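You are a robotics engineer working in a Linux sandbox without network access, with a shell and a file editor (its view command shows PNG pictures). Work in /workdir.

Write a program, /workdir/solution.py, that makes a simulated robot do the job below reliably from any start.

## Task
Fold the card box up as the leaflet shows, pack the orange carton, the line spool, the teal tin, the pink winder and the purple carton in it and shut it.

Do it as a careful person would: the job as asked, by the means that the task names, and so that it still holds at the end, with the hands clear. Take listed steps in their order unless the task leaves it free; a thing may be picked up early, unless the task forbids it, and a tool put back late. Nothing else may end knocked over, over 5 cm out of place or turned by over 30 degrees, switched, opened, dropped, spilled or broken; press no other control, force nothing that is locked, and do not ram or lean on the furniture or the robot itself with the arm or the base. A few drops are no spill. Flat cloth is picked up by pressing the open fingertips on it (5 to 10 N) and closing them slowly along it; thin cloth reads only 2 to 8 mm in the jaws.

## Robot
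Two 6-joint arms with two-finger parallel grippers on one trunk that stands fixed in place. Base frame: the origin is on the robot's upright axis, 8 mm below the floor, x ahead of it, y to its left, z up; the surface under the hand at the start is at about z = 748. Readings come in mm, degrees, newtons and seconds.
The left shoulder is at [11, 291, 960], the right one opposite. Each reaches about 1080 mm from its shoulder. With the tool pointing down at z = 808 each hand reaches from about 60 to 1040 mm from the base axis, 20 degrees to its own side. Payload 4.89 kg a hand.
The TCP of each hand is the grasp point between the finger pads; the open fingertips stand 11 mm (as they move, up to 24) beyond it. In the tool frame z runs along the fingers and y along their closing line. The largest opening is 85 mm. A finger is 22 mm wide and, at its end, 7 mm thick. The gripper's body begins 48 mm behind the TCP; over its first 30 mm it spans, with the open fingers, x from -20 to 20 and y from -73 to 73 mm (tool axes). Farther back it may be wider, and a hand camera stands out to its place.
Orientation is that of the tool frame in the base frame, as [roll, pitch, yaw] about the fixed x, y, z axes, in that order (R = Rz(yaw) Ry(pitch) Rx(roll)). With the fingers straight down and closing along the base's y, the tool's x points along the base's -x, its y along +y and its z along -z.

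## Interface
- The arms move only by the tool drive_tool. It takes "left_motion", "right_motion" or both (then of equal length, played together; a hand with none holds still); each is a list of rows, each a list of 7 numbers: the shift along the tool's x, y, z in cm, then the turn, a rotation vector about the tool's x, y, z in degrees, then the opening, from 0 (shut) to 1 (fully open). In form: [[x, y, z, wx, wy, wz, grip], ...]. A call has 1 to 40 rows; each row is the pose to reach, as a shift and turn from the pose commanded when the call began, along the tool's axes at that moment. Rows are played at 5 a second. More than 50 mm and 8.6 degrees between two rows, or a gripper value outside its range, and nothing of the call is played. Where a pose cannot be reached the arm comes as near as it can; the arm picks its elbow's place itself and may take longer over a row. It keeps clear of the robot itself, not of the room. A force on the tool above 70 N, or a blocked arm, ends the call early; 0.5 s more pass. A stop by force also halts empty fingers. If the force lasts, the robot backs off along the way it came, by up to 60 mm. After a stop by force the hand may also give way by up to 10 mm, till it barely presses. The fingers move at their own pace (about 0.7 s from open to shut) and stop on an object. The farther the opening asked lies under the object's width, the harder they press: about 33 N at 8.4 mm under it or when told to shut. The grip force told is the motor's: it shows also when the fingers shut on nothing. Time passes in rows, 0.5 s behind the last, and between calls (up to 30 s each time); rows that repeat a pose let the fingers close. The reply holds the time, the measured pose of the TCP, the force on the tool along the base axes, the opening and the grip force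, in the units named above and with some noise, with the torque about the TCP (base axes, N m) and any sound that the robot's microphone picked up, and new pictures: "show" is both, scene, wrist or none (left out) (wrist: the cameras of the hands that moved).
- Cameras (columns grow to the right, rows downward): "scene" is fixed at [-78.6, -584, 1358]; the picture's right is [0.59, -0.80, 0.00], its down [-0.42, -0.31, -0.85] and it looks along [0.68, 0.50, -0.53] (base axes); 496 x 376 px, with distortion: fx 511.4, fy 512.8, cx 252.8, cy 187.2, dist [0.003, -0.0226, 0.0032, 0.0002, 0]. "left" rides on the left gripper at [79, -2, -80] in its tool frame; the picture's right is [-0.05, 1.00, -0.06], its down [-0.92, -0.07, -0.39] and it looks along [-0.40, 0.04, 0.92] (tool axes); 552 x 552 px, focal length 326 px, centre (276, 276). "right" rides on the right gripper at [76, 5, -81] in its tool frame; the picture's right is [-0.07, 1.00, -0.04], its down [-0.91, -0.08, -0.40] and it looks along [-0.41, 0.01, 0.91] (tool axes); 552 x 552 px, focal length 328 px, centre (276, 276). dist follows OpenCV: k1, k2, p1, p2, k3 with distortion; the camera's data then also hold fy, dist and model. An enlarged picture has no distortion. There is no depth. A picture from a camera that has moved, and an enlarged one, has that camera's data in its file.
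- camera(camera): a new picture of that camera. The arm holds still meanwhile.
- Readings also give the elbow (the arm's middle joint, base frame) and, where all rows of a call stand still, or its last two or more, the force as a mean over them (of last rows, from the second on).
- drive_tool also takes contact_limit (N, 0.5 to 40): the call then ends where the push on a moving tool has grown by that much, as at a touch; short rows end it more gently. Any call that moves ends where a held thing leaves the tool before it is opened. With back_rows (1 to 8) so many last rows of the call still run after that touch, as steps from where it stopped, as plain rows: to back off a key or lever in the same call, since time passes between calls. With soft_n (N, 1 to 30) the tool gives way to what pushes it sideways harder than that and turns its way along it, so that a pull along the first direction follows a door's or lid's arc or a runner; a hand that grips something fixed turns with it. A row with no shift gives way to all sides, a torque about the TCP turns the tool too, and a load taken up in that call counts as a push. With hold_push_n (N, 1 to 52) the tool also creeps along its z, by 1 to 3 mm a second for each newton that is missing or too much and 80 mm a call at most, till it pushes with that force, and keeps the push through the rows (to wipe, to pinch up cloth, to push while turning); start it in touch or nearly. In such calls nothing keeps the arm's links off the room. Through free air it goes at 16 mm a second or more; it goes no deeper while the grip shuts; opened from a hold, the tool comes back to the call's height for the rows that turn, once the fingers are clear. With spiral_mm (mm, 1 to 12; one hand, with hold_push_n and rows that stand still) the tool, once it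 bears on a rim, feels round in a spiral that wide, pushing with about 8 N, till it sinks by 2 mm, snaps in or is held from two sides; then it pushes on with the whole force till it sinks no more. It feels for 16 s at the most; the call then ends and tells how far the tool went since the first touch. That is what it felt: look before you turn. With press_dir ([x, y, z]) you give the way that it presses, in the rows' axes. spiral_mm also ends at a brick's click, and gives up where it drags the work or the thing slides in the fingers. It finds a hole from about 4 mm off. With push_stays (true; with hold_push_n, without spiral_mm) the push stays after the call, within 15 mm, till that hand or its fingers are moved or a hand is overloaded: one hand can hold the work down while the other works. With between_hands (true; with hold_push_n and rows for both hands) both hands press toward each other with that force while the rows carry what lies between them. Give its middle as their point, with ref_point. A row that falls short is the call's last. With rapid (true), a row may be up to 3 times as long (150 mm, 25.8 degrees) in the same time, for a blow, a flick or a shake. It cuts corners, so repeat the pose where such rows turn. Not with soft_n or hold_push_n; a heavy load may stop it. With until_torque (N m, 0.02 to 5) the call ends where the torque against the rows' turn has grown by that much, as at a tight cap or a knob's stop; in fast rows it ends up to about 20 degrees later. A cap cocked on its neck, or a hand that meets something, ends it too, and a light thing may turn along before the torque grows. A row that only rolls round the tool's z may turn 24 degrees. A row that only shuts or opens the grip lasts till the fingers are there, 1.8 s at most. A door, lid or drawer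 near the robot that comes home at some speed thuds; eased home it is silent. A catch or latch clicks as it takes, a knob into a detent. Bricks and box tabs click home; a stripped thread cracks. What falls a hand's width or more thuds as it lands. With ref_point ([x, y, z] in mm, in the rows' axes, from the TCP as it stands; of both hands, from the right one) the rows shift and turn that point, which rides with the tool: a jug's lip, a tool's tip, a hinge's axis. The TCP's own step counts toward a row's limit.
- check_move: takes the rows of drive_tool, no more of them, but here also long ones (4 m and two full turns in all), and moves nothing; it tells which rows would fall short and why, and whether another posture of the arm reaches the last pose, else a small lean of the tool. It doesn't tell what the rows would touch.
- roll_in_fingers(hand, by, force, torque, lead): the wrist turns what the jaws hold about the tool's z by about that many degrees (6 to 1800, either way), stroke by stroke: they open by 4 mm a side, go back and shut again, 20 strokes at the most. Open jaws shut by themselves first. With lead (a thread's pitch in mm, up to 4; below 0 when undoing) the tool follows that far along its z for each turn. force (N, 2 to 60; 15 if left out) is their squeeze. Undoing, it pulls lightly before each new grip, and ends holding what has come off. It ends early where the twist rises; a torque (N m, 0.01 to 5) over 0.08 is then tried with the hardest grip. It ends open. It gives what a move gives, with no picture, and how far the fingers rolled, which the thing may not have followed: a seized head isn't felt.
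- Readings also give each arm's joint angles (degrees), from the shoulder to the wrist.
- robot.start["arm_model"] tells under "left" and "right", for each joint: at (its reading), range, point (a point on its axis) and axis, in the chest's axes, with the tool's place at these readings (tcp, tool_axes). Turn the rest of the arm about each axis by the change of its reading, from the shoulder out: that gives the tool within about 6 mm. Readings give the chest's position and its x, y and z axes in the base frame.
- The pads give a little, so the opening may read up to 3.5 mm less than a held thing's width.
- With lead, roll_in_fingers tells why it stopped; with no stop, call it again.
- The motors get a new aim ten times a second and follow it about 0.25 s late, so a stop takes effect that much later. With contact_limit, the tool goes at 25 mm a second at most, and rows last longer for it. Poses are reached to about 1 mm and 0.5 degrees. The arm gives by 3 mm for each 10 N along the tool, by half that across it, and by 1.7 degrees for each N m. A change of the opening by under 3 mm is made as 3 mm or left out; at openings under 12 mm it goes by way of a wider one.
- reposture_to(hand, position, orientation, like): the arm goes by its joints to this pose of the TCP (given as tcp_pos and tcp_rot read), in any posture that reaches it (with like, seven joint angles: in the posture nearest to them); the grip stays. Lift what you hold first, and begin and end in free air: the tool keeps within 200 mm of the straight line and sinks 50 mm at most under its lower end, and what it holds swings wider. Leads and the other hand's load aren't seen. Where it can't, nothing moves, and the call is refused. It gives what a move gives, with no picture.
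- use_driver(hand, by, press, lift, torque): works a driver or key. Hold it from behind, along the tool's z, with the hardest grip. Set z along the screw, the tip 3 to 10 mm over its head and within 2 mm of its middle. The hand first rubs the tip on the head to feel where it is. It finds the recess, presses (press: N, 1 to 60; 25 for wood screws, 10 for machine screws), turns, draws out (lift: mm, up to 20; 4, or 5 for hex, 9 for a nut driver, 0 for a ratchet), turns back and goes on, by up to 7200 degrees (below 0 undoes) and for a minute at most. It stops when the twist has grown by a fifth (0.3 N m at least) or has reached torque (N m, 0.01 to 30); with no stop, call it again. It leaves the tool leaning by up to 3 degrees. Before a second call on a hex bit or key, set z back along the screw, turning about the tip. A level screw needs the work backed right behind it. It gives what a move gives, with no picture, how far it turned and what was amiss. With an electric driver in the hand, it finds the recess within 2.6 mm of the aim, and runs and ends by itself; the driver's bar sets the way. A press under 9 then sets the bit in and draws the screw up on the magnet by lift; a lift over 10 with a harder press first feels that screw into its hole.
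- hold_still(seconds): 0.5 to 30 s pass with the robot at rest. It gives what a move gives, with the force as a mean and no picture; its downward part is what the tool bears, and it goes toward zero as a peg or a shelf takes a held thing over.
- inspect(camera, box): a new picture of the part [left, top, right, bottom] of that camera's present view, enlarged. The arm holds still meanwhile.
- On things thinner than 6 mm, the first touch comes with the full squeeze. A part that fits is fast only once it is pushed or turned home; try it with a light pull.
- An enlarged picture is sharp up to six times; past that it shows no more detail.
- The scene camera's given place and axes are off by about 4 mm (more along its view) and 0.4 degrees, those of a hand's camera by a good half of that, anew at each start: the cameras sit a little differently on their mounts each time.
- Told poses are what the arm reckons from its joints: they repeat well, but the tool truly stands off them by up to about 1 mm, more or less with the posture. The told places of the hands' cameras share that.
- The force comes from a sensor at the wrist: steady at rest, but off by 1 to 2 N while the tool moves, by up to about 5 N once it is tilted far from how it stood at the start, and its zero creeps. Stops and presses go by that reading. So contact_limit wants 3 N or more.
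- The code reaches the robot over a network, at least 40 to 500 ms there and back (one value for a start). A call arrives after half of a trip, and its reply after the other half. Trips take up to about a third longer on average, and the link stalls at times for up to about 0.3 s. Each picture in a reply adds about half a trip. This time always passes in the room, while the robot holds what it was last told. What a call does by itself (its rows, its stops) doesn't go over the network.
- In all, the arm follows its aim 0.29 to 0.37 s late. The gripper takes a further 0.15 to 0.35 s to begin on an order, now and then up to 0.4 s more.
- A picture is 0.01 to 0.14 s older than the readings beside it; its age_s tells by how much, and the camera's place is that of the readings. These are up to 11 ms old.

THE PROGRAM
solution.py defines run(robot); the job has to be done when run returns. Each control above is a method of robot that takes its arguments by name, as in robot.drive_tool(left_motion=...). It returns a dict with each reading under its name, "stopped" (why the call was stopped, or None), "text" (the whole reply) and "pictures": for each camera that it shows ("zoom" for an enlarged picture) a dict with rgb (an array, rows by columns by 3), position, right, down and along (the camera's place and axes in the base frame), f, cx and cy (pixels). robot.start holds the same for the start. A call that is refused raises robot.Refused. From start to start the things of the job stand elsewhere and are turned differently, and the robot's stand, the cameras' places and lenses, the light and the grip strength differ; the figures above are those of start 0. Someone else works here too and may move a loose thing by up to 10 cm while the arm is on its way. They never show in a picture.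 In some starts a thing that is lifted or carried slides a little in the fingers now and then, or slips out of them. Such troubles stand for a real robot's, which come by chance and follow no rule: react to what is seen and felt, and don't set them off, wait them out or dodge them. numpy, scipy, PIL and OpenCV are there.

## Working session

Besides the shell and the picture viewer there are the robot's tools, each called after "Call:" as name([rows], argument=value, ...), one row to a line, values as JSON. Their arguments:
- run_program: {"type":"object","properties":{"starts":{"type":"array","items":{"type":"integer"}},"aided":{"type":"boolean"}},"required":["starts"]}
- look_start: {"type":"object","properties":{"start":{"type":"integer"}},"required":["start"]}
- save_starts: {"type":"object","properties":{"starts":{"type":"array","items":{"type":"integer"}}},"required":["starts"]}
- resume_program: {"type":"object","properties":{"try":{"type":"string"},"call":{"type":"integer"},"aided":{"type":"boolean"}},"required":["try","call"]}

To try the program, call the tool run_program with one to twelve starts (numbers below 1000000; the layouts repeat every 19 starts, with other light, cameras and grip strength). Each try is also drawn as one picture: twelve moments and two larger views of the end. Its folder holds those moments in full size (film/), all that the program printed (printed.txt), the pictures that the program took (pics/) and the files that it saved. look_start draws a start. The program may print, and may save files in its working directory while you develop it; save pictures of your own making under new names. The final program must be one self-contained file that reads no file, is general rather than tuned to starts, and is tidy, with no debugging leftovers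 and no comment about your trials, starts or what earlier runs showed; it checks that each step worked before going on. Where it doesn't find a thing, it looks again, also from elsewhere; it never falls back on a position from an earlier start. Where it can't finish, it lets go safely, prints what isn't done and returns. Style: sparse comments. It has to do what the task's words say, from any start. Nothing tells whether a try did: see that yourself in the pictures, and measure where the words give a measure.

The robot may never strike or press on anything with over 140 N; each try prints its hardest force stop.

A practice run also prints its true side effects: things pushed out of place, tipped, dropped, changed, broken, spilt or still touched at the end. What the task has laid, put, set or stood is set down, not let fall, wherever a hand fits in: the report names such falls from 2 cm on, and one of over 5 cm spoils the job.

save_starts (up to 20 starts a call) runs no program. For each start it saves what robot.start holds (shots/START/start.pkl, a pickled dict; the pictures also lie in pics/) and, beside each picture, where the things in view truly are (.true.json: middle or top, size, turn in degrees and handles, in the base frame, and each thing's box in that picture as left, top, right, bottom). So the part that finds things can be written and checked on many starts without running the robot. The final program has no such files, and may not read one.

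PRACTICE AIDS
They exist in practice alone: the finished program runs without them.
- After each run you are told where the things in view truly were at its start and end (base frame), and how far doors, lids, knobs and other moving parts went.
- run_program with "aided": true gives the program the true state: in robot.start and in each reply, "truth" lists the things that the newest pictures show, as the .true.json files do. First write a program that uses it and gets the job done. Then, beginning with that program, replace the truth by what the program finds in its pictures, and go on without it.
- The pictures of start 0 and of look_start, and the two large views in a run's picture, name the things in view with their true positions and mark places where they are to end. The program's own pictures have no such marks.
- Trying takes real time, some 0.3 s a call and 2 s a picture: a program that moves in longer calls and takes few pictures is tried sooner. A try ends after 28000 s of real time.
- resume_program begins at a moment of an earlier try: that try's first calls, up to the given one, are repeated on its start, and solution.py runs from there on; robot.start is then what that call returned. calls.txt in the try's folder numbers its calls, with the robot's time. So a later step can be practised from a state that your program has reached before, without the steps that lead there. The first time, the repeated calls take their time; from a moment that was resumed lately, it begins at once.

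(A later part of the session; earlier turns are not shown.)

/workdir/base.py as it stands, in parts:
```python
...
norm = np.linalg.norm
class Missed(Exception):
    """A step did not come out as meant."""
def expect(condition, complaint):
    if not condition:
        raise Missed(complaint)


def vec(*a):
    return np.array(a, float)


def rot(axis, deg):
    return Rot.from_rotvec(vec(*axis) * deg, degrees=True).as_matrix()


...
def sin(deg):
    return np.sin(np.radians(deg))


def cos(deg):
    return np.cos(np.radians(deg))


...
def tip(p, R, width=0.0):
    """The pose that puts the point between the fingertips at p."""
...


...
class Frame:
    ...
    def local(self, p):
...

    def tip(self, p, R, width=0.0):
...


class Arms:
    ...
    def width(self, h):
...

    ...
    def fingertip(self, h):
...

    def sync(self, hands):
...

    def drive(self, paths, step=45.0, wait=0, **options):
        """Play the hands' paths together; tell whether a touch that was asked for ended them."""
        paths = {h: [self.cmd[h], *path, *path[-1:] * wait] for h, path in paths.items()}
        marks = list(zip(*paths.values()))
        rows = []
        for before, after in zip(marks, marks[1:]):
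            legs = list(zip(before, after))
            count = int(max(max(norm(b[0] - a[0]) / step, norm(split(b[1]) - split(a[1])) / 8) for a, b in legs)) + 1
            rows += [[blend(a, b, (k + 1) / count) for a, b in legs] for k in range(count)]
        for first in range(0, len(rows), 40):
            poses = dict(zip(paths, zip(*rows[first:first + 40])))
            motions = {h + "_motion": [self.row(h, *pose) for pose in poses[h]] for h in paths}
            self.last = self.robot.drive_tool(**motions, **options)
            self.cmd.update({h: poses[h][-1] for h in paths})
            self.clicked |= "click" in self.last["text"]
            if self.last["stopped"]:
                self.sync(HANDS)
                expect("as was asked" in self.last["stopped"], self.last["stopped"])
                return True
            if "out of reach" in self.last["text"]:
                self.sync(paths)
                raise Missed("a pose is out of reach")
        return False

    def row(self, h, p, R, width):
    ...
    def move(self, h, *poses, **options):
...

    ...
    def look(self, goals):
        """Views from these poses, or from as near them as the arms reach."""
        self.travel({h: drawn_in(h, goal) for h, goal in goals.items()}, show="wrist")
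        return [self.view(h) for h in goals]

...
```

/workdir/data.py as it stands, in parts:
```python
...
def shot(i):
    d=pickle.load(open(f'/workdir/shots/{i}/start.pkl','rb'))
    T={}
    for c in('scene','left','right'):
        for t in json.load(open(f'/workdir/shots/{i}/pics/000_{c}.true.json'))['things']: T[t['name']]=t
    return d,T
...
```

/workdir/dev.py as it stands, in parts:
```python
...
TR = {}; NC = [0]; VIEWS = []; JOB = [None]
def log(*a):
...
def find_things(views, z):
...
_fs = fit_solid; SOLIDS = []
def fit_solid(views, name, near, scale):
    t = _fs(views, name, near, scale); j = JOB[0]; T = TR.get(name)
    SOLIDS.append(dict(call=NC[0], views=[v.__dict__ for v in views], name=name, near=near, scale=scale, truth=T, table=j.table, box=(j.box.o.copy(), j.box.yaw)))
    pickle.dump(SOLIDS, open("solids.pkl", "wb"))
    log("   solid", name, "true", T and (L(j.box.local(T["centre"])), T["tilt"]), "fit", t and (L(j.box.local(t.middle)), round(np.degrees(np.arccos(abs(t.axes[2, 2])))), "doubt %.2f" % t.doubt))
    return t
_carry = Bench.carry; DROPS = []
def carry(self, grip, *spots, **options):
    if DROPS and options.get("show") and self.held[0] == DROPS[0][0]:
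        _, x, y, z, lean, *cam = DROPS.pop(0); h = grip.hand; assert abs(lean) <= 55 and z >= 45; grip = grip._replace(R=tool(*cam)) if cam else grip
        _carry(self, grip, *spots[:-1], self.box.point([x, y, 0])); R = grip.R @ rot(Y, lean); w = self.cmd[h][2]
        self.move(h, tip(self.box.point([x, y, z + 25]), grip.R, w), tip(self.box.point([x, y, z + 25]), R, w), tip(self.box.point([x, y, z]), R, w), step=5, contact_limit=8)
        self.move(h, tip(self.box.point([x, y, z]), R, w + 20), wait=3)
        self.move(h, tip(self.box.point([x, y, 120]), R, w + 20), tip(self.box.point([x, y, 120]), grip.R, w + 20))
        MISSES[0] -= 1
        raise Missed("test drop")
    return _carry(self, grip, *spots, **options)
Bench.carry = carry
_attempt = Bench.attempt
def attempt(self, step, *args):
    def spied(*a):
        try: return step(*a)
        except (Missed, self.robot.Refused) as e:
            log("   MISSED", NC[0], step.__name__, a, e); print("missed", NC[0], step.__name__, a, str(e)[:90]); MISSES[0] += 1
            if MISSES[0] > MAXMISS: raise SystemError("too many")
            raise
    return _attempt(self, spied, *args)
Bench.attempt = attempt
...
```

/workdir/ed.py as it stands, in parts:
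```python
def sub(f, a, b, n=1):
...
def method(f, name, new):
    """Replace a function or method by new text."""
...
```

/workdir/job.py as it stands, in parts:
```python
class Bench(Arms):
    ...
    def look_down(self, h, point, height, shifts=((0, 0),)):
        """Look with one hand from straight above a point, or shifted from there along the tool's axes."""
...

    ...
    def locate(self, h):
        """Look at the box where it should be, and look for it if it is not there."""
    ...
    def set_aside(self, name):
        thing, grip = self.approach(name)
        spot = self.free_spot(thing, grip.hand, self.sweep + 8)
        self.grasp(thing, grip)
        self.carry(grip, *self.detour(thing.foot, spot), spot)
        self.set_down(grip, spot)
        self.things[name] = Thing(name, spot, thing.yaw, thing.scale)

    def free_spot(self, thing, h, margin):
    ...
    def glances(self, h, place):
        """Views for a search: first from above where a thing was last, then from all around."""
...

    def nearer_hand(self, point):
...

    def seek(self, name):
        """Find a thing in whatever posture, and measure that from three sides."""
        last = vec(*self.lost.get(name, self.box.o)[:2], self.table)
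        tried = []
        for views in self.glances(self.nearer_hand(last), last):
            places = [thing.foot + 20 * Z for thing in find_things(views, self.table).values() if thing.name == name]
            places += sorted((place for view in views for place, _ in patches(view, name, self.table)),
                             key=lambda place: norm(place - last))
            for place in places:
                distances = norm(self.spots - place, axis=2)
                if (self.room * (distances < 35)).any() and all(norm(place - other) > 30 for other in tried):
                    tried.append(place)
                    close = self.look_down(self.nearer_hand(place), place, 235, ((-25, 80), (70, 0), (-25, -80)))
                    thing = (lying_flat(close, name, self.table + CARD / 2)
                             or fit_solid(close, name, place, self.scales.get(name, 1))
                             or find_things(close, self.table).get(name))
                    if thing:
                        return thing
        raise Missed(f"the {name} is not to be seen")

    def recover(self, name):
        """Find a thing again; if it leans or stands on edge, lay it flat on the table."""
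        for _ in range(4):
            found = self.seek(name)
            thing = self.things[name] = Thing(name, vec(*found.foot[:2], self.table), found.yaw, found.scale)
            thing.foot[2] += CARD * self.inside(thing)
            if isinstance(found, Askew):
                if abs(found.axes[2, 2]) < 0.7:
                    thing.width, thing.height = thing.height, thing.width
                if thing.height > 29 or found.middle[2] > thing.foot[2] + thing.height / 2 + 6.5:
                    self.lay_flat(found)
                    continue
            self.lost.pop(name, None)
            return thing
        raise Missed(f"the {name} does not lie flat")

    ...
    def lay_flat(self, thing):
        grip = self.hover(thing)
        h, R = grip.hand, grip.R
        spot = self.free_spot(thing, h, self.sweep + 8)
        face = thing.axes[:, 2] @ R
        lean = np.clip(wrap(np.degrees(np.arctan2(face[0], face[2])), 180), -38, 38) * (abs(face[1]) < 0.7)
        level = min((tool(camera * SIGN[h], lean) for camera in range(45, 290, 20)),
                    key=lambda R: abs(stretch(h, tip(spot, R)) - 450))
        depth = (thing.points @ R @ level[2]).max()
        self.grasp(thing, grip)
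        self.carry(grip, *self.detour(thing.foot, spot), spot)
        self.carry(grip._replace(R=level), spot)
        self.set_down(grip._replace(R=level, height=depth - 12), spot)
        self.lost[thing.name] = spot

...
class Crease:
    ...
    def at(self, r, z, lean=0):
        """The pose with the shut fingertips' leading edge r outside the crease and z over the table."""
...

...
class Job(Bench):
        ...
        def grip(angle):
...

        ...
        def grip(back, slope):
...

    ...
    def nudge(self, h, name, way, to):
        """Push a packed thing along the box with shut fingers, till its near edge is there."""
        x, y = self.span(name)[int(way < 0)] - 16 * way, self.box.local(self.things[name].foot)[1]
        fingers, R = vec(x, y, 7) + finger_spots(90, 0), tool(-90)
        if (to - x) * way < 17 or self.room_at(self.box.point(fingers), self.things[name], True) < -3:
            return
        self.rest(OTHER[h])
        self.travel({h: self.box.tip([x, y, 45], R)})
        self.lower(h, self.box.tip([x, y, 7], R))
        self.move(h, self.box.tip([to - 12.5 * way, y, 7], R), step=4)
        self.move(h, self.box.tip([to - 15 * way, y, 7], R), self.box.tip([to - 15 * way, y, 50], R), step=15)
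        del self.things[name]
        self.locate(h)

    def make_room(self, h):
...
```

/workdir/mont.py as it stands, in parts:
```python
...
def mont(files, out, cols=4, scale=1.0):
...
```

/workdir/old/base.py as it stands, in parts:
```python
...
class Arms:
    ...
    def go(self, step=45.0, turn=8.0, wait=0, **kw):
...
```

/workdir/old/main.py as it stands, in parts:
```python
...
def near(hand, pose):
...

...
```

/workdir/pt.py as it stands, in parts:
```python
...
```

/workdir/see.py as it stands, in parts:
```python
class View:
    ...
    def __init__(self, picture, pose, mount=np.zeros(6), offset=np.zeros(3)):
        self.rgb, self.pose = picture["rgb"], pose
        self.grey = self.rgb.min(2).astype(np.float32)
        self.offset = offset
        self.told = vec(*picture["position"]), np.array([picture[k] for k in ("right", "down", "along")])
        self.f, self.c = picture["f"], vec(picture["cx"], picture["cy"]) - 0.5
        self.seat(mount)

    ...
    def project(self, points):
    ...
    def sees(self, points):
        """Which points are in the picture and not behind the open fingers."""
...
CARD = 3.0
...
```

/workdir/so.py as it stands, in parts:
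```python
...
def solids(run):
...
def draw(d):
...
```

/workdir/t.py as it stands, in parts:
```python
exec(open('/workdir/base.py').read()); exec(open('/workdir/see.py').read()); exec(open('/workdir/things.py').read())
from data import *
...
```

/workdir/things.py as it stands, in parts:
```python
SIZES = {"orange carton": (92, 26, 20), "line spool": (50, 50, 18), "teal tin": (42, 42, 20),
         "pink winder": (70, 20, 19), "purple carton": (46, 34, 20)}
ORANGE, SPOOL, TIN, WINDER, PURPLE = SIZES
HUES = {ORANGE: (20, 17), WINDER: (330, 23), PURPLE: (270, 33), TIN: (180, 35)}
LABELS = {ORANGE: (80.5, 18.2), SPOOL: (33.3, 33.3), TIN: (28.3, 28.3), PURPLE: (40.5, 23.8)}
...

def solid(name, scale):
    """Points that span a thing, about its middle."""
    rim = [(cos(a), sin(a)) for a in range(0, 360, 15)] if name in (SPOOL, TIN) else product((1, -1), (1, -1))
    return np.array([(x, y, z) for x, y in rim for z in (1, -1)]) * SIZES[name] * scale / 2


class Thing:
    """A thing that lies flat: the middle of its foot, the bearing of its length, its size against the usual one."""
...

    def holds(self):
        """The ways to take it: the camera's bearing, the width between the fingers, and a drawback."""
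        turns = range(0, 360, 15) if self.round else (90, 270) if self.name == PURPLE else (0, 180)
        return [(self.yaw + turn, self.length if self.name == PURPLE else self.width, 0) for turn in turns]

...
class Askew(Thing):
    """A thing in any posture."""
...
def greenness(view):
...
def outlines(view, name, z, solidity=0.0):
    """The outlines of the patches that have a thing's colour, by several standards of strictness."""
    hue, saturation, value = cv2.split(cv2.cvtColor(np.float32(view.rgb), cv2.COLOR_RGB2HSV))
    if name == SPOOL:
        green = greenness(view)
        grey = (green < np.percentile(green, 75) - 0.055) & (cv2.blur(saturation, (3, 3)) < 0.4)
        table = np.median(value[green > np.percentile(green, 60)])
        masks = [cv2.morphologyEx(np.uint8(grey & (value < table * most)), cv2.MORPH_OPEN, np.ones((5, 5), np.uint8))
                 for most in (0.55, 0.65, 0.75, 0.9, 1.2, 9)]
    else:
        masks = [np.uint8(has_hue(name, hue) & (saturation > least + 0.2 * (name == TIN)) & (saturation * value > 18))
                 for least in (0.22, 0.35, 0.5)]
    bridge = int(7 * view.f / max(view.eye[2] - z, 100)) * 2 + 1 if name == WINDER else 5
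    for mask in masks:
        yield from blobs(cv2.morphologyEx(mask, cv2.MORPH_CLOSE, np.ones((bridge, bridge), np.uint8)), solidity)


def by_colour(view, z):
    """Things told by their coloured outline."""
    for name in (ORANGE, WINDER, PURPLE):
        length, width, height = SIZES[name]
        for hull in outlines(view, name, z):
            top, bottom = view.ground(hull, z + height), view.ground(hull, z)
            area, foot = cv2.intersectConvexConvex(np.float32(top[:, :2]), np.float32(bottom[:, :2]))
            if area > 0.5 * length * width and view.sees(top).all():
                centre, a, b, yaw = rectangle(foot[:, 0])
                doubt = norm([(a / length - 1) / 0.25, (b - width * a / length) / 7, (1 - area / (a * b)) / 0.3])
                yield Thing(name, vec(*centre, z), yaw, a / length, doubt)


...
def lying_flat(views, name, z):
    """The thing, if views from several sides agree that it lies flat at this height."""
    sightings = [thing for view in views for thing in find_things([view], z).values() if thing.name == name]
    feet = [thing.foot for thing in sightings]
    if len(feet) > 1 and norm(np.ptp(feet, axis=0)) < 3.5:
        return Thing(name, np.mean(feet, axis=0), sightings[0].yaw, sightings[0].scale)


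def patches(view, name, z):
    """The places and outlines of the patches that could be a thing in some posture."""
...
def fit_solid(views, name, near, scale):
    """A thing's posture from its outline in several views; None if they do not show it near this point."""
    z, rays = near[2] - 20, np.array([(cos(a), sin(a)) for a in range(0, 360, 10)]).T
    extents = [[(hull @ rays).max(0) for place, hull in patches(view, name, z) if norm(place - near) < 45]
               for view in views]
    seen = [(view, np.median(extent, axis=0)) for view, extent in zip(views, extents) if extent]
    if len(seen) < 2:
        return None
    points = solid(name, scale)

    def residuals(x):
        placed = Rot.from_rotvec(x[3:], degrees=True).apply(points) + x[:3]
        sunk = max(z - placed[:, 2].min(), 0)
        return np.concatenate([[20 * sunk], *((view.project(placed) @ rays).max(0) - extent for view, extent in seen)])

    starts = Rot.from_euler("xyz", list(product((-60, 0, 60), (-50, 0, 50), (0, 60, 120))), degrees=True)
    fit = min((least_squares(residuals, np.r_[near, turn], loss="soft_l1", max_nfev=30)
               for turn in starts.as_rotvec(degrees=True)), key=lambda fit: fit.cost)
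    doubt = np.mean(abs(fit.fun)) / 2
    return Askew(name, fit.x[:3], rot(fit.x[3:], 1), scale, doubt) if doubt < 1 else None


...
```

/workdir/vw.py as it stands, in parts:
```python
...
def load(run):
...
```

View /workdir/v/a.png

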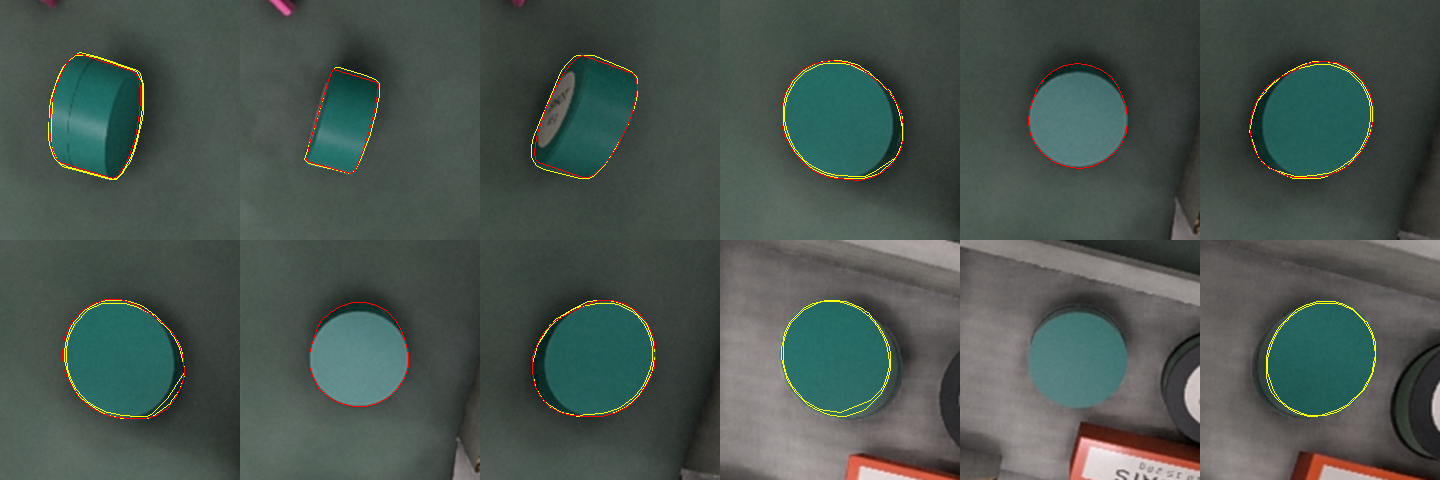

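```bash
cd /workdir && python3 - <<'E'
from ed import *
sub('things.py','least + 0.2 * (name == TIN)','least + 0.07 * (name == TIN)')
sub('job.py','for camera in range(45, 290, 20)','for camera in range(80, 250, 20)')
sub('base.py','def drive(self, paths, step=45.0, wait=0, **options):','def drive(self, paths, step=45.0, wait=0, exact=True, **options):')
sub('base.py','''                self.sync(paths)
                raise Missed("a pose is out of reach")
''','''                self.sync(paths)
                expect(not exact, "a pose is out of reach")
                break
''')
sub('base.py','for h, goal in goals.items()}, show="wrist")','for h, goal in goals.items()}, exact=False, show="wrist")')
method('job.py','set_down','''
    def set_down(self, grip, thing):
        """Lower the held thing into place and let go. If it bears too high, its posture counts as unknown."""
        h, R, point = grip.hand, grip.R, thing.foot + grip.height * Z
        self.move(h, tip(point + 38 * Z, R, self.cmd[h][2]), step=12)
        self.move(h, tip(point - 3 * Z, R, self.cmd[h][2]), step=3, contact_limit=5)
        self.things[thing.name], self.lost[thing.name], self.held = thing, thing.foot, None
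        if self.fingertip(h)[2] < point[2] + 5:
            del self.lost[thing.name]
        self.move(h, tip(self.fingertip(h), R, self.width(h) + 6), wait=3)
        self.move(h, tip(point + 53 * Z, R, self.cmd[h][2]), step=12)
''')
sub('job.py','''        self.set_down(grip, spot)
        self.things[name] = Thing(name, spot, thing.yaw, thing.scale)
''','''        self.set_down(grip, thing.at(spot, thing.yaw))
''')
sub('job.py','height=depth - 12), spot)','height=depth - 12), thing.at(spot, thing.yaw))')
sub('job.py','''        self.set_down(grip, spot)
        self.placed''','''        self.set_down(grip, thing.at(spot, self.box.yaw + camera + 90 * (name == PURPLE)))
        self.placed''')
sub('job.py','Thing(name, vec(*found.foot[:2], self.table), found.yaw, found.scale)','found.at(vec(*found.foot[:2], self.table), found.yaw)')
sub('job.py','''        del self.things[name]
        self.locate(h)
''','''        self.things[name].foot += self.box.R[:, 0] * (to - x - 16 * way)
        self.locate(h)
''')
sub('things.py','''    def holds(self):
        """The ways''','''    def at(self, foot, yaw):
        return Thing(self.name, vec(*foot), yaw, self.scale)

    def holds(self):
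        """The ways''')
sub('things.py','Thing(name, np.mean(feet, axis=0), sightings[0].yaw, sightings[0].scale)','sightings[0].at(np.mean(feet, axis=0), sightings[0].yaw)')
E
cat > sr.py <<'E'
from so import *
import so,t
src=open('things.py').read().replace('if doubt < 1 else None','')
exec(src,t.__dict__)
for run in ('040_start1','043_start1','044_start1'):
    out=[]
    for d in solids(run)[:14]:
        f=t.fit_solid(d['views'],d['name'],d['near'],d['scale'])
        out.append(('T' if norm(d['near']-d['truth']['centre'])<25 else 'F')+(' %.2f z%.0f'%(f.doubt,f.middle[2]-d['table']) if f else ' -'))
    print(run,' | '.join(out))
E
python3 sr.py
```

```text
040_start1 F - | F - | F 4.78 z37 | F - | F - | F - | F - | F - | F - | F - | F - | F - | F - | F -
043_start1 T 0.70 z10 | T 0.71 z10 | T 0.74 z10 | T 0.78 z9 | T 0.76 z9 | T 4.00 z18 | F - | F 2.65 z26 | F - | F - | F - | F - | F 2.57 z47
044_start1 T 0.63 z24 | T 0.36 z11 | T 0.35 z11 | T 1.26 z11
```

```bash
cd /workdir && python3 - <<'E'
from ed import *
sub('things.py','doubt = np.mean(abs(fit.fun)) / 2','doubt = np.mean(abs(fit.fun)) / 3.6')
E
cat > sp.py <<'E'
from vw import *
import json
ims=[]; rows=[]
for f in sorted(glob.glob('shots/*/pics/000_[lr]*.true.json')):
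    T=json.load(open(f)); T=T if isinstance(T,list) else T['things']
    for t in T:
        if t['name']==SPOOL:
            b=t['box']; c=vec(b[0]+b[2],b[1]+b[3])/2
            if min(b[:2])>8 and max(b[2:])<544:
                cam=json.load(open(f.replace('.true',''))); 
                eye=vec(*cam['position']); p=vec(*(t.get('centre') or t.get('middle')))
                rows.append((np.degrees(np.arctan2(norm((p-eye)[:2]),eye[2]-p[2])),f,c))
rows.sort(key=lambda r:-r[0])
for a,f,c in rows[:12]:
    rgb=cv2.imread(f.replace('.true.json','.png'))[...,::-1]
    g=np.float32(np.log(cv2.blur(rgb,(3,3))+4.0)@[-.5,1,-.5])
    cut=lambda im:cv2.resize(cv2.getRectSubPix(im,(80,80),tuple(c.round()+.5)),(200,200),interpolation=cv2.INTER_NEAREST)
    G=cut(g); print(round(a),'local %.2f p75 %.2f max %.2f'%(np.median(G),np.percentile(g,75),np.percentile(G,98)))
    ims+=[cut(rgb[...,::-1].copy()),cv2.cvtColor(np.uint8(np.clip((G-np.median(G))*500+128,0,255)),cv2.COLOR_GRAY2BGR)]
mont(ims,'v/a.png',6,1)
E
python3 sp.py
```

```text
Traceback (most recent call last):
  File "/workdir/sp.py", line 8, in <module>
    b=t['box']; c=vec(b[0]+b[2],b[1]+b[3])/2
      ~^^^^^^^
KeyError: 'box'
```

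View /workdir/v/a.png

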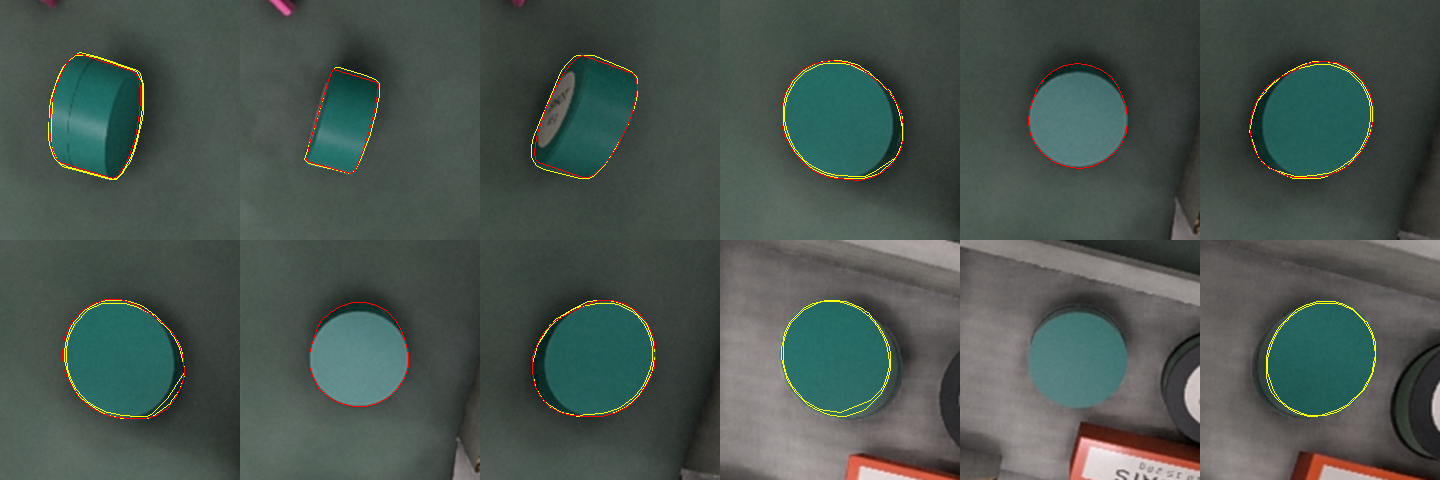

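```bash
cd /workdir && sed -i "s/b=t\['box'\]/b=[v for k,v in t.items() if isinstance(v,list) and len(v)==4][0]/" sp.py && python3 sp.py
```

```text
Traceback (most recent call last):
  File "/workdir/sp.py", line 8, in <module>
    b=[v for k,v in t.items() if isinstance(v,list) and len(v)==4][0]; c=vec(b[0]+b[2],b[1]+b[3])/2
      ~~~~~~~~~~~~~~~~~~~~~~~~~~~~~~~~~~~~~~~~~~~~~~~~~~~~~~~~~~~~^^^
IndexError: list index out of range
```

View /workdir/v/a.png

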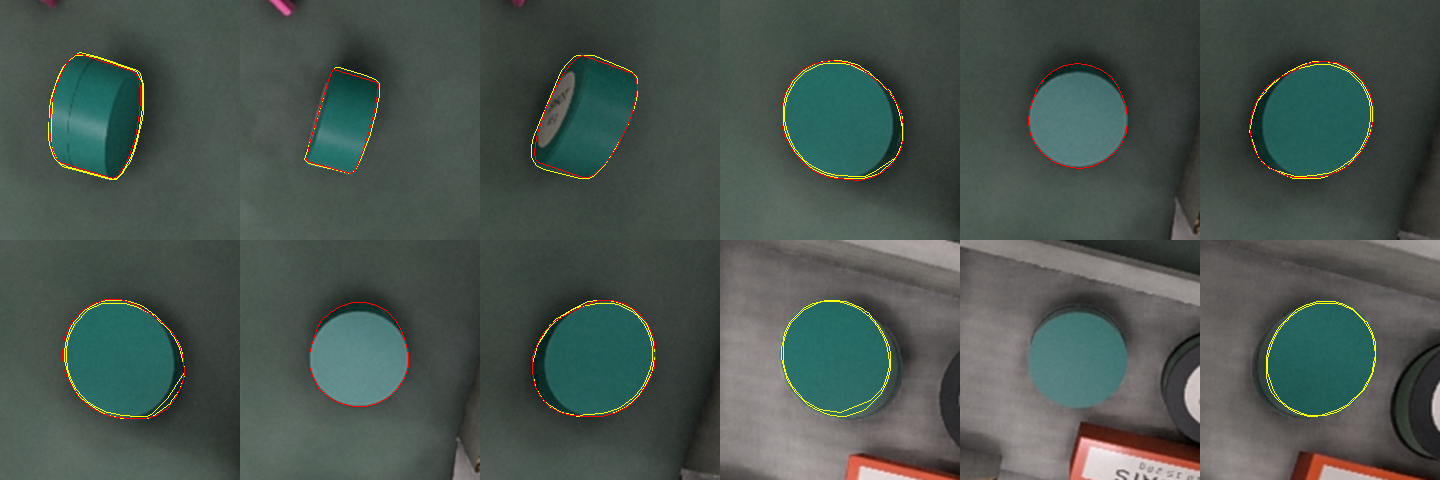

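```bash
cd /workdir && cat > sp.py <<'E'
from vw import *
rows=[]
for run in sorted(glob.glob('runs/03[5-9]_*')):
    try: D=load(run[5:])
    except Exception as e: continue
    best=[]
    for d in D:
        v=d['view']; T={t['name']:t for t in d['last'].get('truth',[])}
        if SPOOL in T:
            p=vec(*T[SPOOL]['centre'])
            if v.sees(p+solid(SPOOL,1)).all() and abs(d['B'].local(p)[:2]).max()>100: best.append((np.degrees(np.arctan2(norm((p-v.eye)[:2]),v.eye[2]-p[2])),v,p))
    if best: rows.append(max(best,key=lambda r:r[0]))
rows.sort(key=lambda r:-r[0]); ims=[]
for a,v,p in rows[:9]:
    rgb=v.rgb; c=v.project(p); g=greenness(v)
    cut=lambda im:cv2.resize(cv2.getRectSubPix(im,(100,100),tuple(c.round()+.5)),(170,170),interpolation=cv2.INTER_NEAREST)
    G=cut(g); print(round(a),'local %.2f p75 %.2f max %.2f'%(np.median(G),np.percentile(g,75),np.percentile(G,98)))
    im=rgb[...,::-1].copy()
    for _,h in patches(v,SPOOL,p[2]-9): cv2.polylines(im,[np.int32(h)],True,(0,255,255))
    ims+=[cut(im),cv2.cvtColor(np.uint8(np.clip((G-np.median(G))*500+128,0,255)),cv2.COLOR_GRAY2BGR)]
mont(ims,'v/a.png',6,1)
E
python3 sp.py
```

```text
41 local 0.04 p75 0.07 max 0.20
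33 local 0.10 p75 0.13 max 0.27
```

View /workdir/v/a.png

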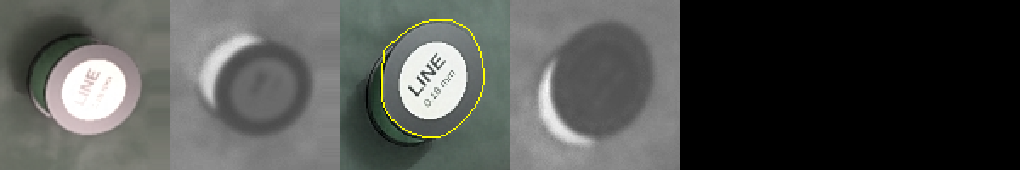

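```bash
cd /workdir && python3 - <<'E'
from ed import *
sub('things.py','''        green = greenness(view)
        grey = (green < np.percentile(green, 75) - 0.055) & (cv2.blur(saturation, (3, 3)) < 0.4)
        table = np.median(value[green > np.percentile(green, 60)])
        masks = [cv2.morphologyEx(np.uint8(grey & (value < table * most)), cv2.MORPH_OPEN, np.ones((5, 5), np.uint8))
''','''        green = greenness(view)
        green -= np.percentile(green, 75)
        flange, line = (green < -0.055) & (cv2.blur(saturation, (3, 3)) < 0.4), (green > 0.08) & (saturation < 0.55)
        value /= np.median(value[green > np.percentile(green, 60)])
        masks = [cv2.morphologyEx(np.uint8(line | flange & (value < most)), cv2.MORPH_OPEN, np.ones((5, 5), np.uint8))
''')
sub('things.py','if name == WINDER else 5','if name == WINDER else 5 + 4 * (name == SPOOL)')
E
python3 sr.py; python3 pt.py | grep spool
./mk 039_start1:11 'DROPS=[(ORANGE,-85,0,50,0),(SPOOL,80,0,50,0),(TIN,-20,0,50,0),(WINDER,-20,-12,54,0),(PURPLE,82,20,54,0)]' 'MAXMISS=2'
```

```text
040_start1 F - | F - | F - | F - | F - | F - | F - | F - | F - | F - | F - | F - | F - | F -
043_start1 T 0.39 z10 | T 0.39 z10 | T 0.41 z10 | T 0.43 z9 | T 0.42 z9 | T 2.22 z18 | F - | F 1.04 z9 | F - | F - | F - | F - | F 1.67 z48
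044_start1 T 0.35 z24 | T 0.20 z11 | T 0.19 z11 | T 0.70 z11
('line spool', 'false') [0, 0, 26]
('line spool', 'in') [28, 12, 0]
('line spool', 'out') [1, 1, 0]
resume 039_start1 call 272
```

Call:
resume_program(try="039_start1", call=272, aided=true)

```text
start 1: the program ran to its end; ended at 1881 s after 318 calls; force stops 0; side effects: none; picture: runs/045_start1/film.png
truly, at the start (base frame, mm): card box middle [563.0, -187.0, 741.0], turned 33.0 degrees; orange carton middle [700.0, -18.0, 750.0], turned -94.0 degrees; card box inside top [562.0, -185.0, 743.0], turned 33.0 degrees; line spool middle [608.0, -395.0, 749.0], turned 8.0 degrees; teal tin middle [408.0, -288.0, 751.0], turned 144.0 degrees; pink winder middle [470.0, -460.0, 750.0], turned -171.0 degrees; purple carton middle [590.0, 71.0, 750.0], turned 111.0 degrees; card box right lid wing middle [563.0, -3.0, 741.0], turned to 0.0 degrees (shut 90.0, open 0.0); card box lid flap middle [442.0, -3.0, 741.0], turned to 0.0 degrees (shut 90.0, open 0.0); card box right back ear middle [613.0, -61.0, 741.0], turned to 0.0 degrees (shut 90.0, open 0.0); card box lid middle [480.0, -60.0, 741.0], turned to -0.0 degrees (shut 90.0, open 0.0); card box left front ear middle [514.0, -314.0, 741.0], turned to 0.0 degrees (shut 90.0, open 0.0); card box back wall middle [520.0, -121.0, 741.0], turned to -0.0 degrees (shut 90.0, open 0.0); card box right side middle [656.0, -126.0, 741.0], turned to 0.0 degrees (shut 90.0, open 0.0); card box left side middle [471.0, -248.0, 741.0], turned to 0.0 degrees (shut 90.0, open 0.0); card box left lid wing middle [394.0, -114.0, 741.0], turned to 0.0 degrees (shut 90.0, open 0.0)
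truly, at the end (base frame, mm): card box middle [567.0, -230.0, 741.0], turned -11.0 degrees; card box wall top middle [556.0, -285.0, 780.0], turned to 89.2 degrees (shut 90.0, open 0.0); card box front wall middle [556.0, -288.0, 761.0], turned to 89.2 degrees (shut 90.0, open 0.0); card box lid flap middle [558.0, -277.0, 767.0], turned to 86.8 degrees (shut 90.0, open 0.0); card box inner wall middle [557.0, -281.0, 761.0], turned to 89.7 degrees (shut 90.0, open 0.0); card box lid middle [568.0, -223.0, 781.0], turned to 92.1 degrees (shut 90.0, open 0.0); card box right side middle [656.0, -246.0, 761.0], turned to 91.8 degrees (shut 90.0, open 0.0); card box left lid wing middle [483.0, -210.0, 767.0], turned to 93.6 degrees (shut 90.0, open 0.0); card box left side middle [477.0, -213.0, 761.0], turned to 89.3 degrees (shut 90.0, open 0.0); card box back wall middle [578.0, -170.0, 761.0], turned to 86.5 degrees (shut 90.0, open 0.0); primer tin middle [877.0, -557.0, 765.0], turned -28.0 degrees; card box leaflet middle [926.0, -224.0, 873.0], turned -104.0 degrees
truly, parts that move: card box right lid wing turns from 90 (shut) to 0 (open) degrees: 0 at the start, 0 to 94.8 on the way, 93.9 at the end; card box lid flap turns from 90 (shut) to 0 (open) degrees: 0 at the start, 0 to 104 on the way, 86.8 at the end; card box right back ear turns from 90 (shut) to 0 (open) degrees: 0 at the start, 0 to 110.4 on the way, 89.4 at the end; card box lid turns from 90 (shut) to 0 (open) degrees: -0 at the start, -0 to 92.4 on the way, 92.1 at the end; card box left front ear turns from 90 (shut) to 0 (open) degrees: 0 at the start, 0 to 89.5 on the way, 89.5 at the end; card box back wall turns from 90 (shut) to 0 (open) degrees: -0 at the start, -0 to 91.7 on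 the way, 86.5 at the end; card box right side turns from 90 (shut) to 0 (open) degrees: 0 at the start, 0 to 91.9 on the way, 91.8 at the end; card box left side turns from 90 (shut) to 0 (open) degrees: 0 at the start, 0 to 90 on the way, 89.3 at the end
missed 293 pack ('orange carton',) test drop
missed 340 pack ('line spool',) test drop
missed 396 pack ('line spool',) the line spool is not to be seen
missed 459 pack ('teal tin',) stopped in row 7 (right hand): the held thing left the tool; the commanded pose is now the
missed 523 pack ('pink winder',) test drop
finished
t=1881 BW=86 FW=89 IW=89 LBE=89 LFE=89 LLW=93 LS=89 LID=92 LF=86 RBE=89 RFE=89 RLW=93 RS=91 WT=89
```

```bash
cd /workdir && python3 - <<'E'
import pickle
for k in (1,10):
    t=pickle.load(open(f'/workdir/runs/039_start1/state{k}.pkl','rb'))[3].get('card box leaflet'); print(t and (t['centre'],t['yaw']))
E
./cl 045_start1 290 600 200 | sed 's/ | .*//' | grep -E "solid|MISSED|== step|things|nudge" | awk '/things/{if($0~/unseen.*unseen/)next} {print}' | cut -c1-170 | uniq | grep -v "fit None" | head -70
```

```text
None
None
   MISSED 293 pack ('orange carton',) test drop
   things oran[-77,-0,41 y0 TILT42 e-4,-3]
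   solid orange carton true ('-77,-0,41', 42) fit ('-77,1,39', 45, 'doubt 0.62')
   things 
   things oran[-32,35,59 y0 e0,0]
   things oran[-32,35,13 y0 e0,1]
== step 13 pack the line spool call 330
   things oran[-32,35,13 y0 unseen]
   MISSED 340 pack ('line spool',) test drop
   things oran[-32,35,13 y0 e0,0] line[60,-4,29 TILT90 unseen]
   MISSED 396 pack ('line spool',) the line spool is not to be seen
   things oran[-32,35,13 y0 e0,0] line[61,-4,29 TILT90 unseen]
   solid line spool true ('61,-4,29', 90) fit ('-261,92,9', 0, 'doubt 1.00')
   solid line spool true ('61,-4,29', 90) fit ('-260,93,10', 1, 'doubt 0.99')
   things oran[-32,35,13 y0 e0,1] line[61,-4,29 TILT90 unseen] purp[-47,-14,13 y44 e-0,1]
== step 14 pack the teal tin call 431
   solid teal tin true ('223,-17,22', 88) fit ('223,-16,24', 86, 'doubt 0.39')
   MISSED 459 pack ('teal tin',) stopped in row 7 (right hand): the held thing left the tool; the commanded pose is now the measured one
   things oran[-33,35,13 y0 e1,1] line[61,0,29 TILT90 unseen] purp[-47,-14,13 y44 e0,1]
   things oran[-31,42,13 y6 e0,1] line[19,26,26 TILT141 unseen] teal[21,-12,23 TILT31 e1,-6] purp[-47,-15,13 y44 e-0,1]
   solid teal tin true ('21,-12,23', 31) fit ('21,-12,22', 34, 'doubt 0.19')
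   things oran[-31,43,13 y6 e-0,0] line[18,30,29 TILT125 unseen] teal[21,-13,14 e0,-0] purp[-47,-14,13 y44 e0,1]
512 nudge R[27.0,-12.8,7.0] F[-1,0,-1]
513 nudge R[30.1,-13.2,50.0] F[-2,0,-2]
   things oran[-31,43,13 y6 e-1,0] line[19,30,29 TILT125 unseen] teal[-7,-18,14 e-0,1] purp[-53,-13,13 y-41 e-0,0]
== step 15 pack the pink winder call 514
   MISSED 523 pack ('pink winder',) test drop
   solid pink winder true ('-28,-11,34', 5) fit ('-28,-10,33', 5, 'doubt 0.27')
== step 16 pack the purple carton call 559
== step 17 shut the lid call 559
   things oran[-32,43,13 y6 e1,0] line[19,21,24 TILT148 unseen] teal[-9,-19,14 e0,-0] pink[62,-4,13 y-1 e1,1] purp[-54,-13,13 y-41 e0,1]
```

View /workdir/runs/045_start1/film.png

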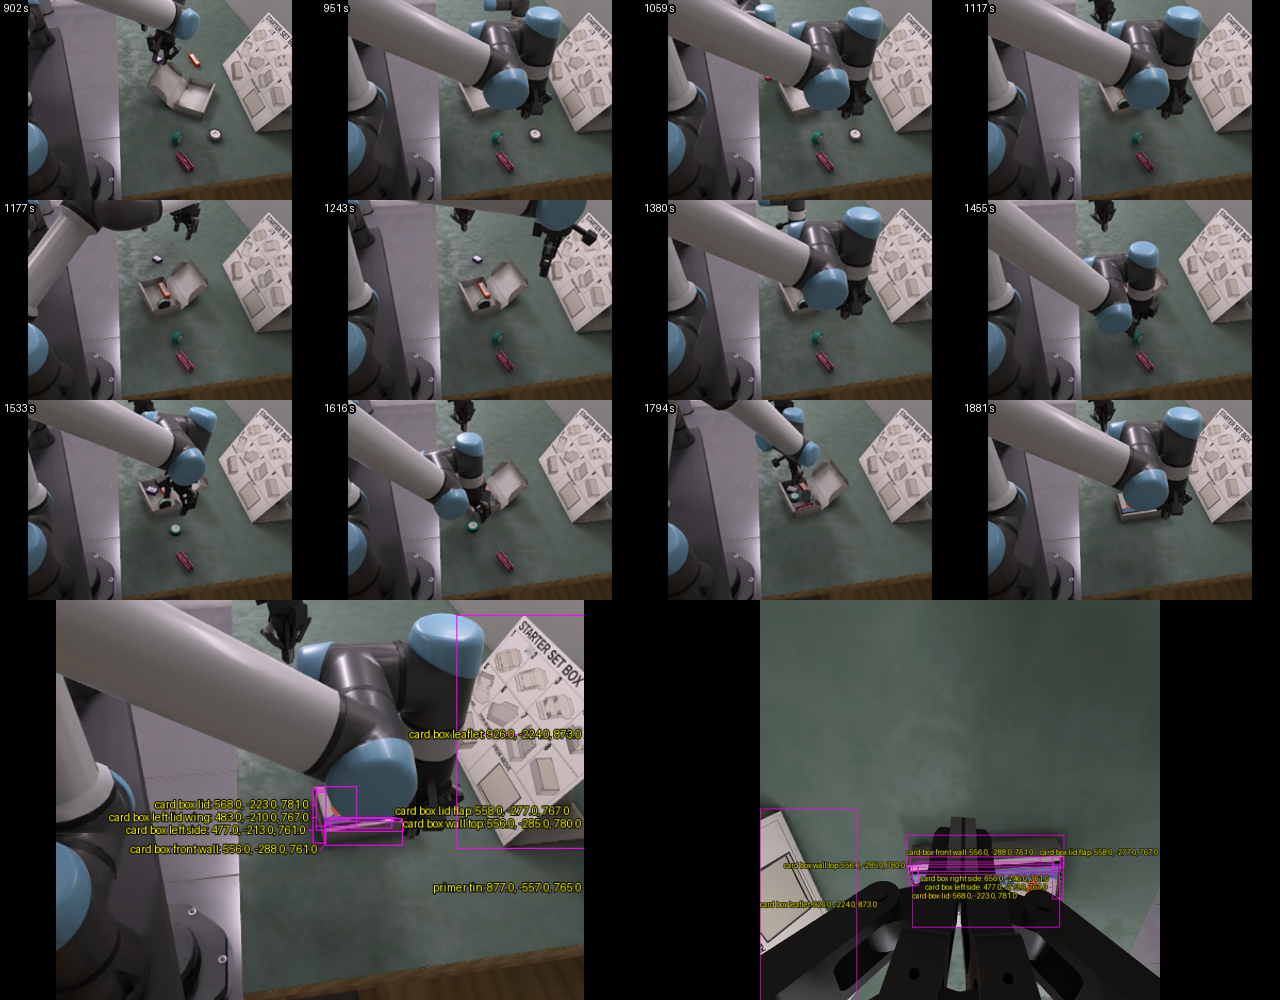

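```bash
cd /workdir && cat > sp.py <<'E'
from vw import *
from so import solids
vs=[(d['view'],d['truth'][SPOOL]) for d in load('045_start1') if d['call']>340]+[(v,d['truth']) for d in solids('045_start1') if d['name']==SPOOL for v in d['views']][:14]
ims=[]
for v,T in vs:
    p=vec(*T['centre'])
    if not v.sees(p+solid(SPOOL,1)).all(): continue
    rgb=v.rgb; c=v.project(p); g=greenness(v); g-=np.percentile(g,75)
    cut=lambda im:cv2.resize(cv2.getRectSubPix(im,(130,130),tuple(c.round()+.5)),(170,170),interpolation=cv2.INTER_CUBIC)
    im=rgb[...,::-1].copy()
    for _,h in patches(v,SPOOL,740): cv2.polylines(im,[np.int32(h)],True,(0,255,255))
    ims+=[cut(im),cv2.cvtColor(np.uint8(np.clip(cut(g)*500+128,0,255)),cv2.COLOR_GRAY2BGR)]
print(len(ims)); mont(ims[:4]+ims[8:14]+ims[-14:],'v/a.png',8,1)
E
python3 sp.py
```

```text
32
```

View /workdir/v/a.png

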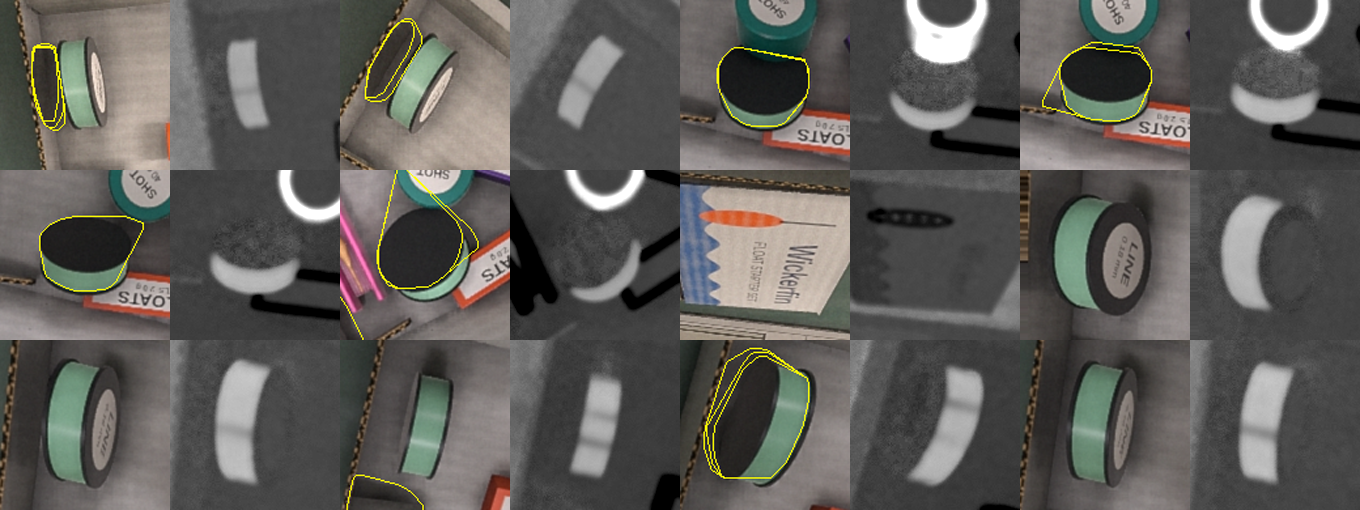

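```bash
cd /workdir && python3 - <<'E'
from ed import *
sub('things.py','''HUES = {''','''LINE = "line on the spool"
SHAPES = {**SIZES, LINE: (46, 46, 14)}
HUES = {''')
method('things.py','solid','''
def solid(name, scale):
    """Points that span a thing, about its middle."""
    length, width, _ = size = SHAPES[name]
    rim = [(cos(a), sin(a)) for a in range(0, 360, 15)] if length == width else product((1, -1), (1, -1))
    return np.array([(x, y, z) for x, y in rim for z in (1, -1)]) * size * scale / 2
''')
sub('things.py','''    if name == SPOOL:
        green = greenness(view)''','''    if name in (SPOOL, LINE):
        green = greenness(view)''')
sub('things.py','''        masks = [cv2.morphologyEx(np.uint8(line | flange & (value < most)), cv2.MORPH_OPEN, np.ones((5, 5), np.uint8))
                 for most in (0.55, 0.65, 0.75, 0.9, 1.2, 9)]
''','''        if name == SPOOL:
            masks = [line | flange & (value < most) for most in (0.55, 0.65, 0.75, 0.9, 1.2, 9)]
        else:
            masks = [(green > least) & (saturation < 0.55) & (value > 0.8) for least in (0.02, 0.045, 0.08)]
        masks = [cv2.morphologyEx(np.uint8(mask), cv2.MORPH_OPEN, np.ones((5, 5), np.uint8)) for mask in masks]
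''')
sub('things.py','5 + 4 * (name == SPOOL)','5 if name in HUES else 9')
sub('things.py','''    length, width, height = SIZES[name]
    for hull in outlines(view, name, z, 0.8):''','''    _, width, height = size = SHAPES[name]
    for hull in outlines(view, name, z, 0.6 if name == LINE else 0.8):''')
sub('things.py','''        if 0.8 * width < a < 1.35 * norm(SIZES[name]) and 0.6 * height < b < 1.4 * np.hypot(width, height) \\
                and view.sees(edge).all():''','''        fits = 0.8 * width < a < 1.35 * norm(size) and 0.6 * height < b < 1.4 * np.hypot(width, height)
        if fits and view.sees(edge).all():''')
method('things.py','fit_solid','''
def fit_solid(views, name, near, scale):
    """A thing's posture from its outline in several views; None if they do not show it near this point."""
    z, rays = near[2] - 20, np.array([(cos(a), sin(a)) for a in range(0, 360, 10)]).T
    extents = [[(hull @ rays).max(0) for place, hull in patches(view, name, z) if norm(place - near) < 45]
               for view in views]
    seen = [(view, np.median(extent, axis=0)) for view, extent in zip(views, extents) if extent]
    if len(seen) < 2:
        return None
    points = solid(name, scale)

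    def shown(view, middle, axes):
        toward = (view.eye - middle) @ axes * (1, 1, 0)
        behind = np.minimum(points @ toward, 0) / (toward @ toward + 1) * (name == LINE)
        return (view.project((points - np.outer(behind, toward)) @ axes.T + middle) @ rays).max(0)

    def residuals(x):
        axes = rot(x[3:], 1)
        sunk = max(z - x[2] + (points @ axes[2]).max(), 0)
        return np.concatenate([[20 * sunk], *(shown(view, x[:3], axes) - extent for view, extent in seen)])

    starts = Rot.from_euler("xyz", list(product((-60, 0, 60), (-50, 0, 50), (0, 60, 120))), degrees=True)
    fit = min((least_squares(residuals, np.r_[near, turn], loss="soft_l1", max_nfev=30)
               for turn in starts.as_rotvec(degrees=True)), key=lambda fit: fit.cost)
    doubt = np.mean(abs(fit.fun)) / 3
    return Askew(SPOOL if name == LINE else name, fit.x[:3], rot(fit.x[3:], 1), scale, doubt) if doubt < 1 else None
''')
method('job.py','seek','''
    def seek(self, name):
        """Find a thing in whatever posture, and measure that from three sides."""
        last = vec(*self.lost.get(name, self.box.o)[:2], self.table)
        parts, tried = (LINE, SPOOL) if name == SPOOL else (name,), []
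        for views in self.glances(self.nearer_hand(last), last):
            places = [thing.foot + 20 * Z for thing in find_things(views, self.table).values() if thing.name == name]
            for part in parts:
                places += sorted((place for view in views for place, _ in patches(view, part, self.table)),
                                 key=lambda place: norm(place - last))
            for place in places:
                on_table = self.room[norm(self.spots - place, axis=2) < 35].any()
                if on_table and all(norm(place - other) > 30 for other in tried):
                    tried.append(place)
                    close = self.look_down(self.nearer_hand(place), place, 235, ((-25, 80), (70, 0), (-25, -80)))
                    thing = lying_flat(close, name, self.table + CARD / 2)
                    for part in parts:
                        thing = thing or fit_solid(close, part, place, self.scales.get(name, 1))
                    thing = thing or find_things(close, self.table).get(name)
                    if thing:
                        return thing
        raise Missed(f"the {name} is not to be seen")
''')
sub('dev.py','T = TR.get(name)','T = TR.get(SPOOL if name == LINE else name)')
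E
cat > sr.py <<'E'
from so import *
import so,t
src=open('things.py').read().replace('if doubt < 1 else None','')
exec(src,t.__dict__)
for run in ('040_start1','041_start1','043_start1','045_start1'):
    out=[]
    for d in [d for d in solids(run) if d['name']==SPOOL][:3 if '41' in run else 25]:
        for part in (LINE,SPOOL):
            f=t.fit_solid(d['views'],part,d['near'],d['scale'])
            if f: out.append(('T%d'%d['truth']['tilt'] if norm(d['near']-d['truth']['centre'])<40 else 'F')+' %s %.2f e%.0f tilt%.0f'%(part[5],f.doubt,norm(f.middle-d['truth']['centre']),np.degrees(np.arccos(abs(f.axes[2,2])))))
    print(run,' | '.join(out))
E
python3 sr.py
```

```text
040_start1 F s 1.08 e861 tilt2 | F s 1.65 e862 tilt4
041_start1 T0 s 0.50 e3 tilt7 | T0 s 0.42 e5 tilt11 | T0 s 0.48 e4 tilt10
043_start1 T180 s 0.47 e2 tilt2 | T180 s 0.47 e2 tilt2 | T180 s 0.49 e1 tilt2 | T180 s 0.52 e0 tilt0 | T180 s 0.51 e0 tilt0 | T180 s 2.67 e6 tilt21 | F s 1.25 e245 tilt0 | F s 2.00 e604 tilt32
045_start1 T90 o 0.99 e1 tilt87 | T90 s 4.07 e6 tilt90 | F s 1.43 e336 tilt3 | T90 o 1.01 e2 tilt87 | F s 2.15 e514 tilt42 | T90 o 0.97 e1 tilt88 | F s 1.20 e336 tilt0 | F s 1.18 e336 tilt1
```

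```bash
cd /workdir && cat > sr2.py <<'E'
from so import *
import so,t
exec(open('things.py').read().replace('if doubt < 1 else None',''),t.__dict__)
D=[d for d in solids('045_start1') if d['name']==SPOOL and norm(d['near']-d['truth']['centre'])<40]
d=D[0]; print(d['scale'])
for s in ((46,46,14),(50,50,14),(50,50,16),(52,52,17),(48,48,18),(42,42,14)):
    t.SHAPES[LINE]=s; f=t.fit_solid(d['views'],LINE,d['near'],d['scale']); print(s,round(f.doubt,2),(f.middle-d['truth']['centre']).round(1))
ims=[]
t.SHAPES[LINE]=(50,50,16); so.fit_solid=t.fit_solid
for d in D[:2]: d['name']=LINE; ims+=draw(d)
mont(ims,'v/a.png',6,1)
E
python3 sr2.py
```

```text
1.0248183631324197
(46, 46, 14) 0.99 [1.  0.9 0.5]
(50, 50, 14) 1.55 [ 1.2  1.3 -3.1]
(50, 50, 16) 1.85 [ 1.6  1.1 -3.3]
(52, 52, 17) 2.47 [ 3.1  1.  -2.6]
(48, 48, 18) 1.78 [ 0.9  0.9 -4.2]
(42, 42, 14) 0.72 [0.6 1.  4. ]
045_start1 354 line on the spool true tilt 90 z 29 near off 12 ('err', array([ 1.6,  1.1, -3.3]), 'tilt 87 doubt 1.85')
045_start1 372 line on the spool true tilt 90 z 29 near off 36 ('err', array([ 2. ,  1.7, -3.3]), 'tilt 86 doubt 1.83')
```

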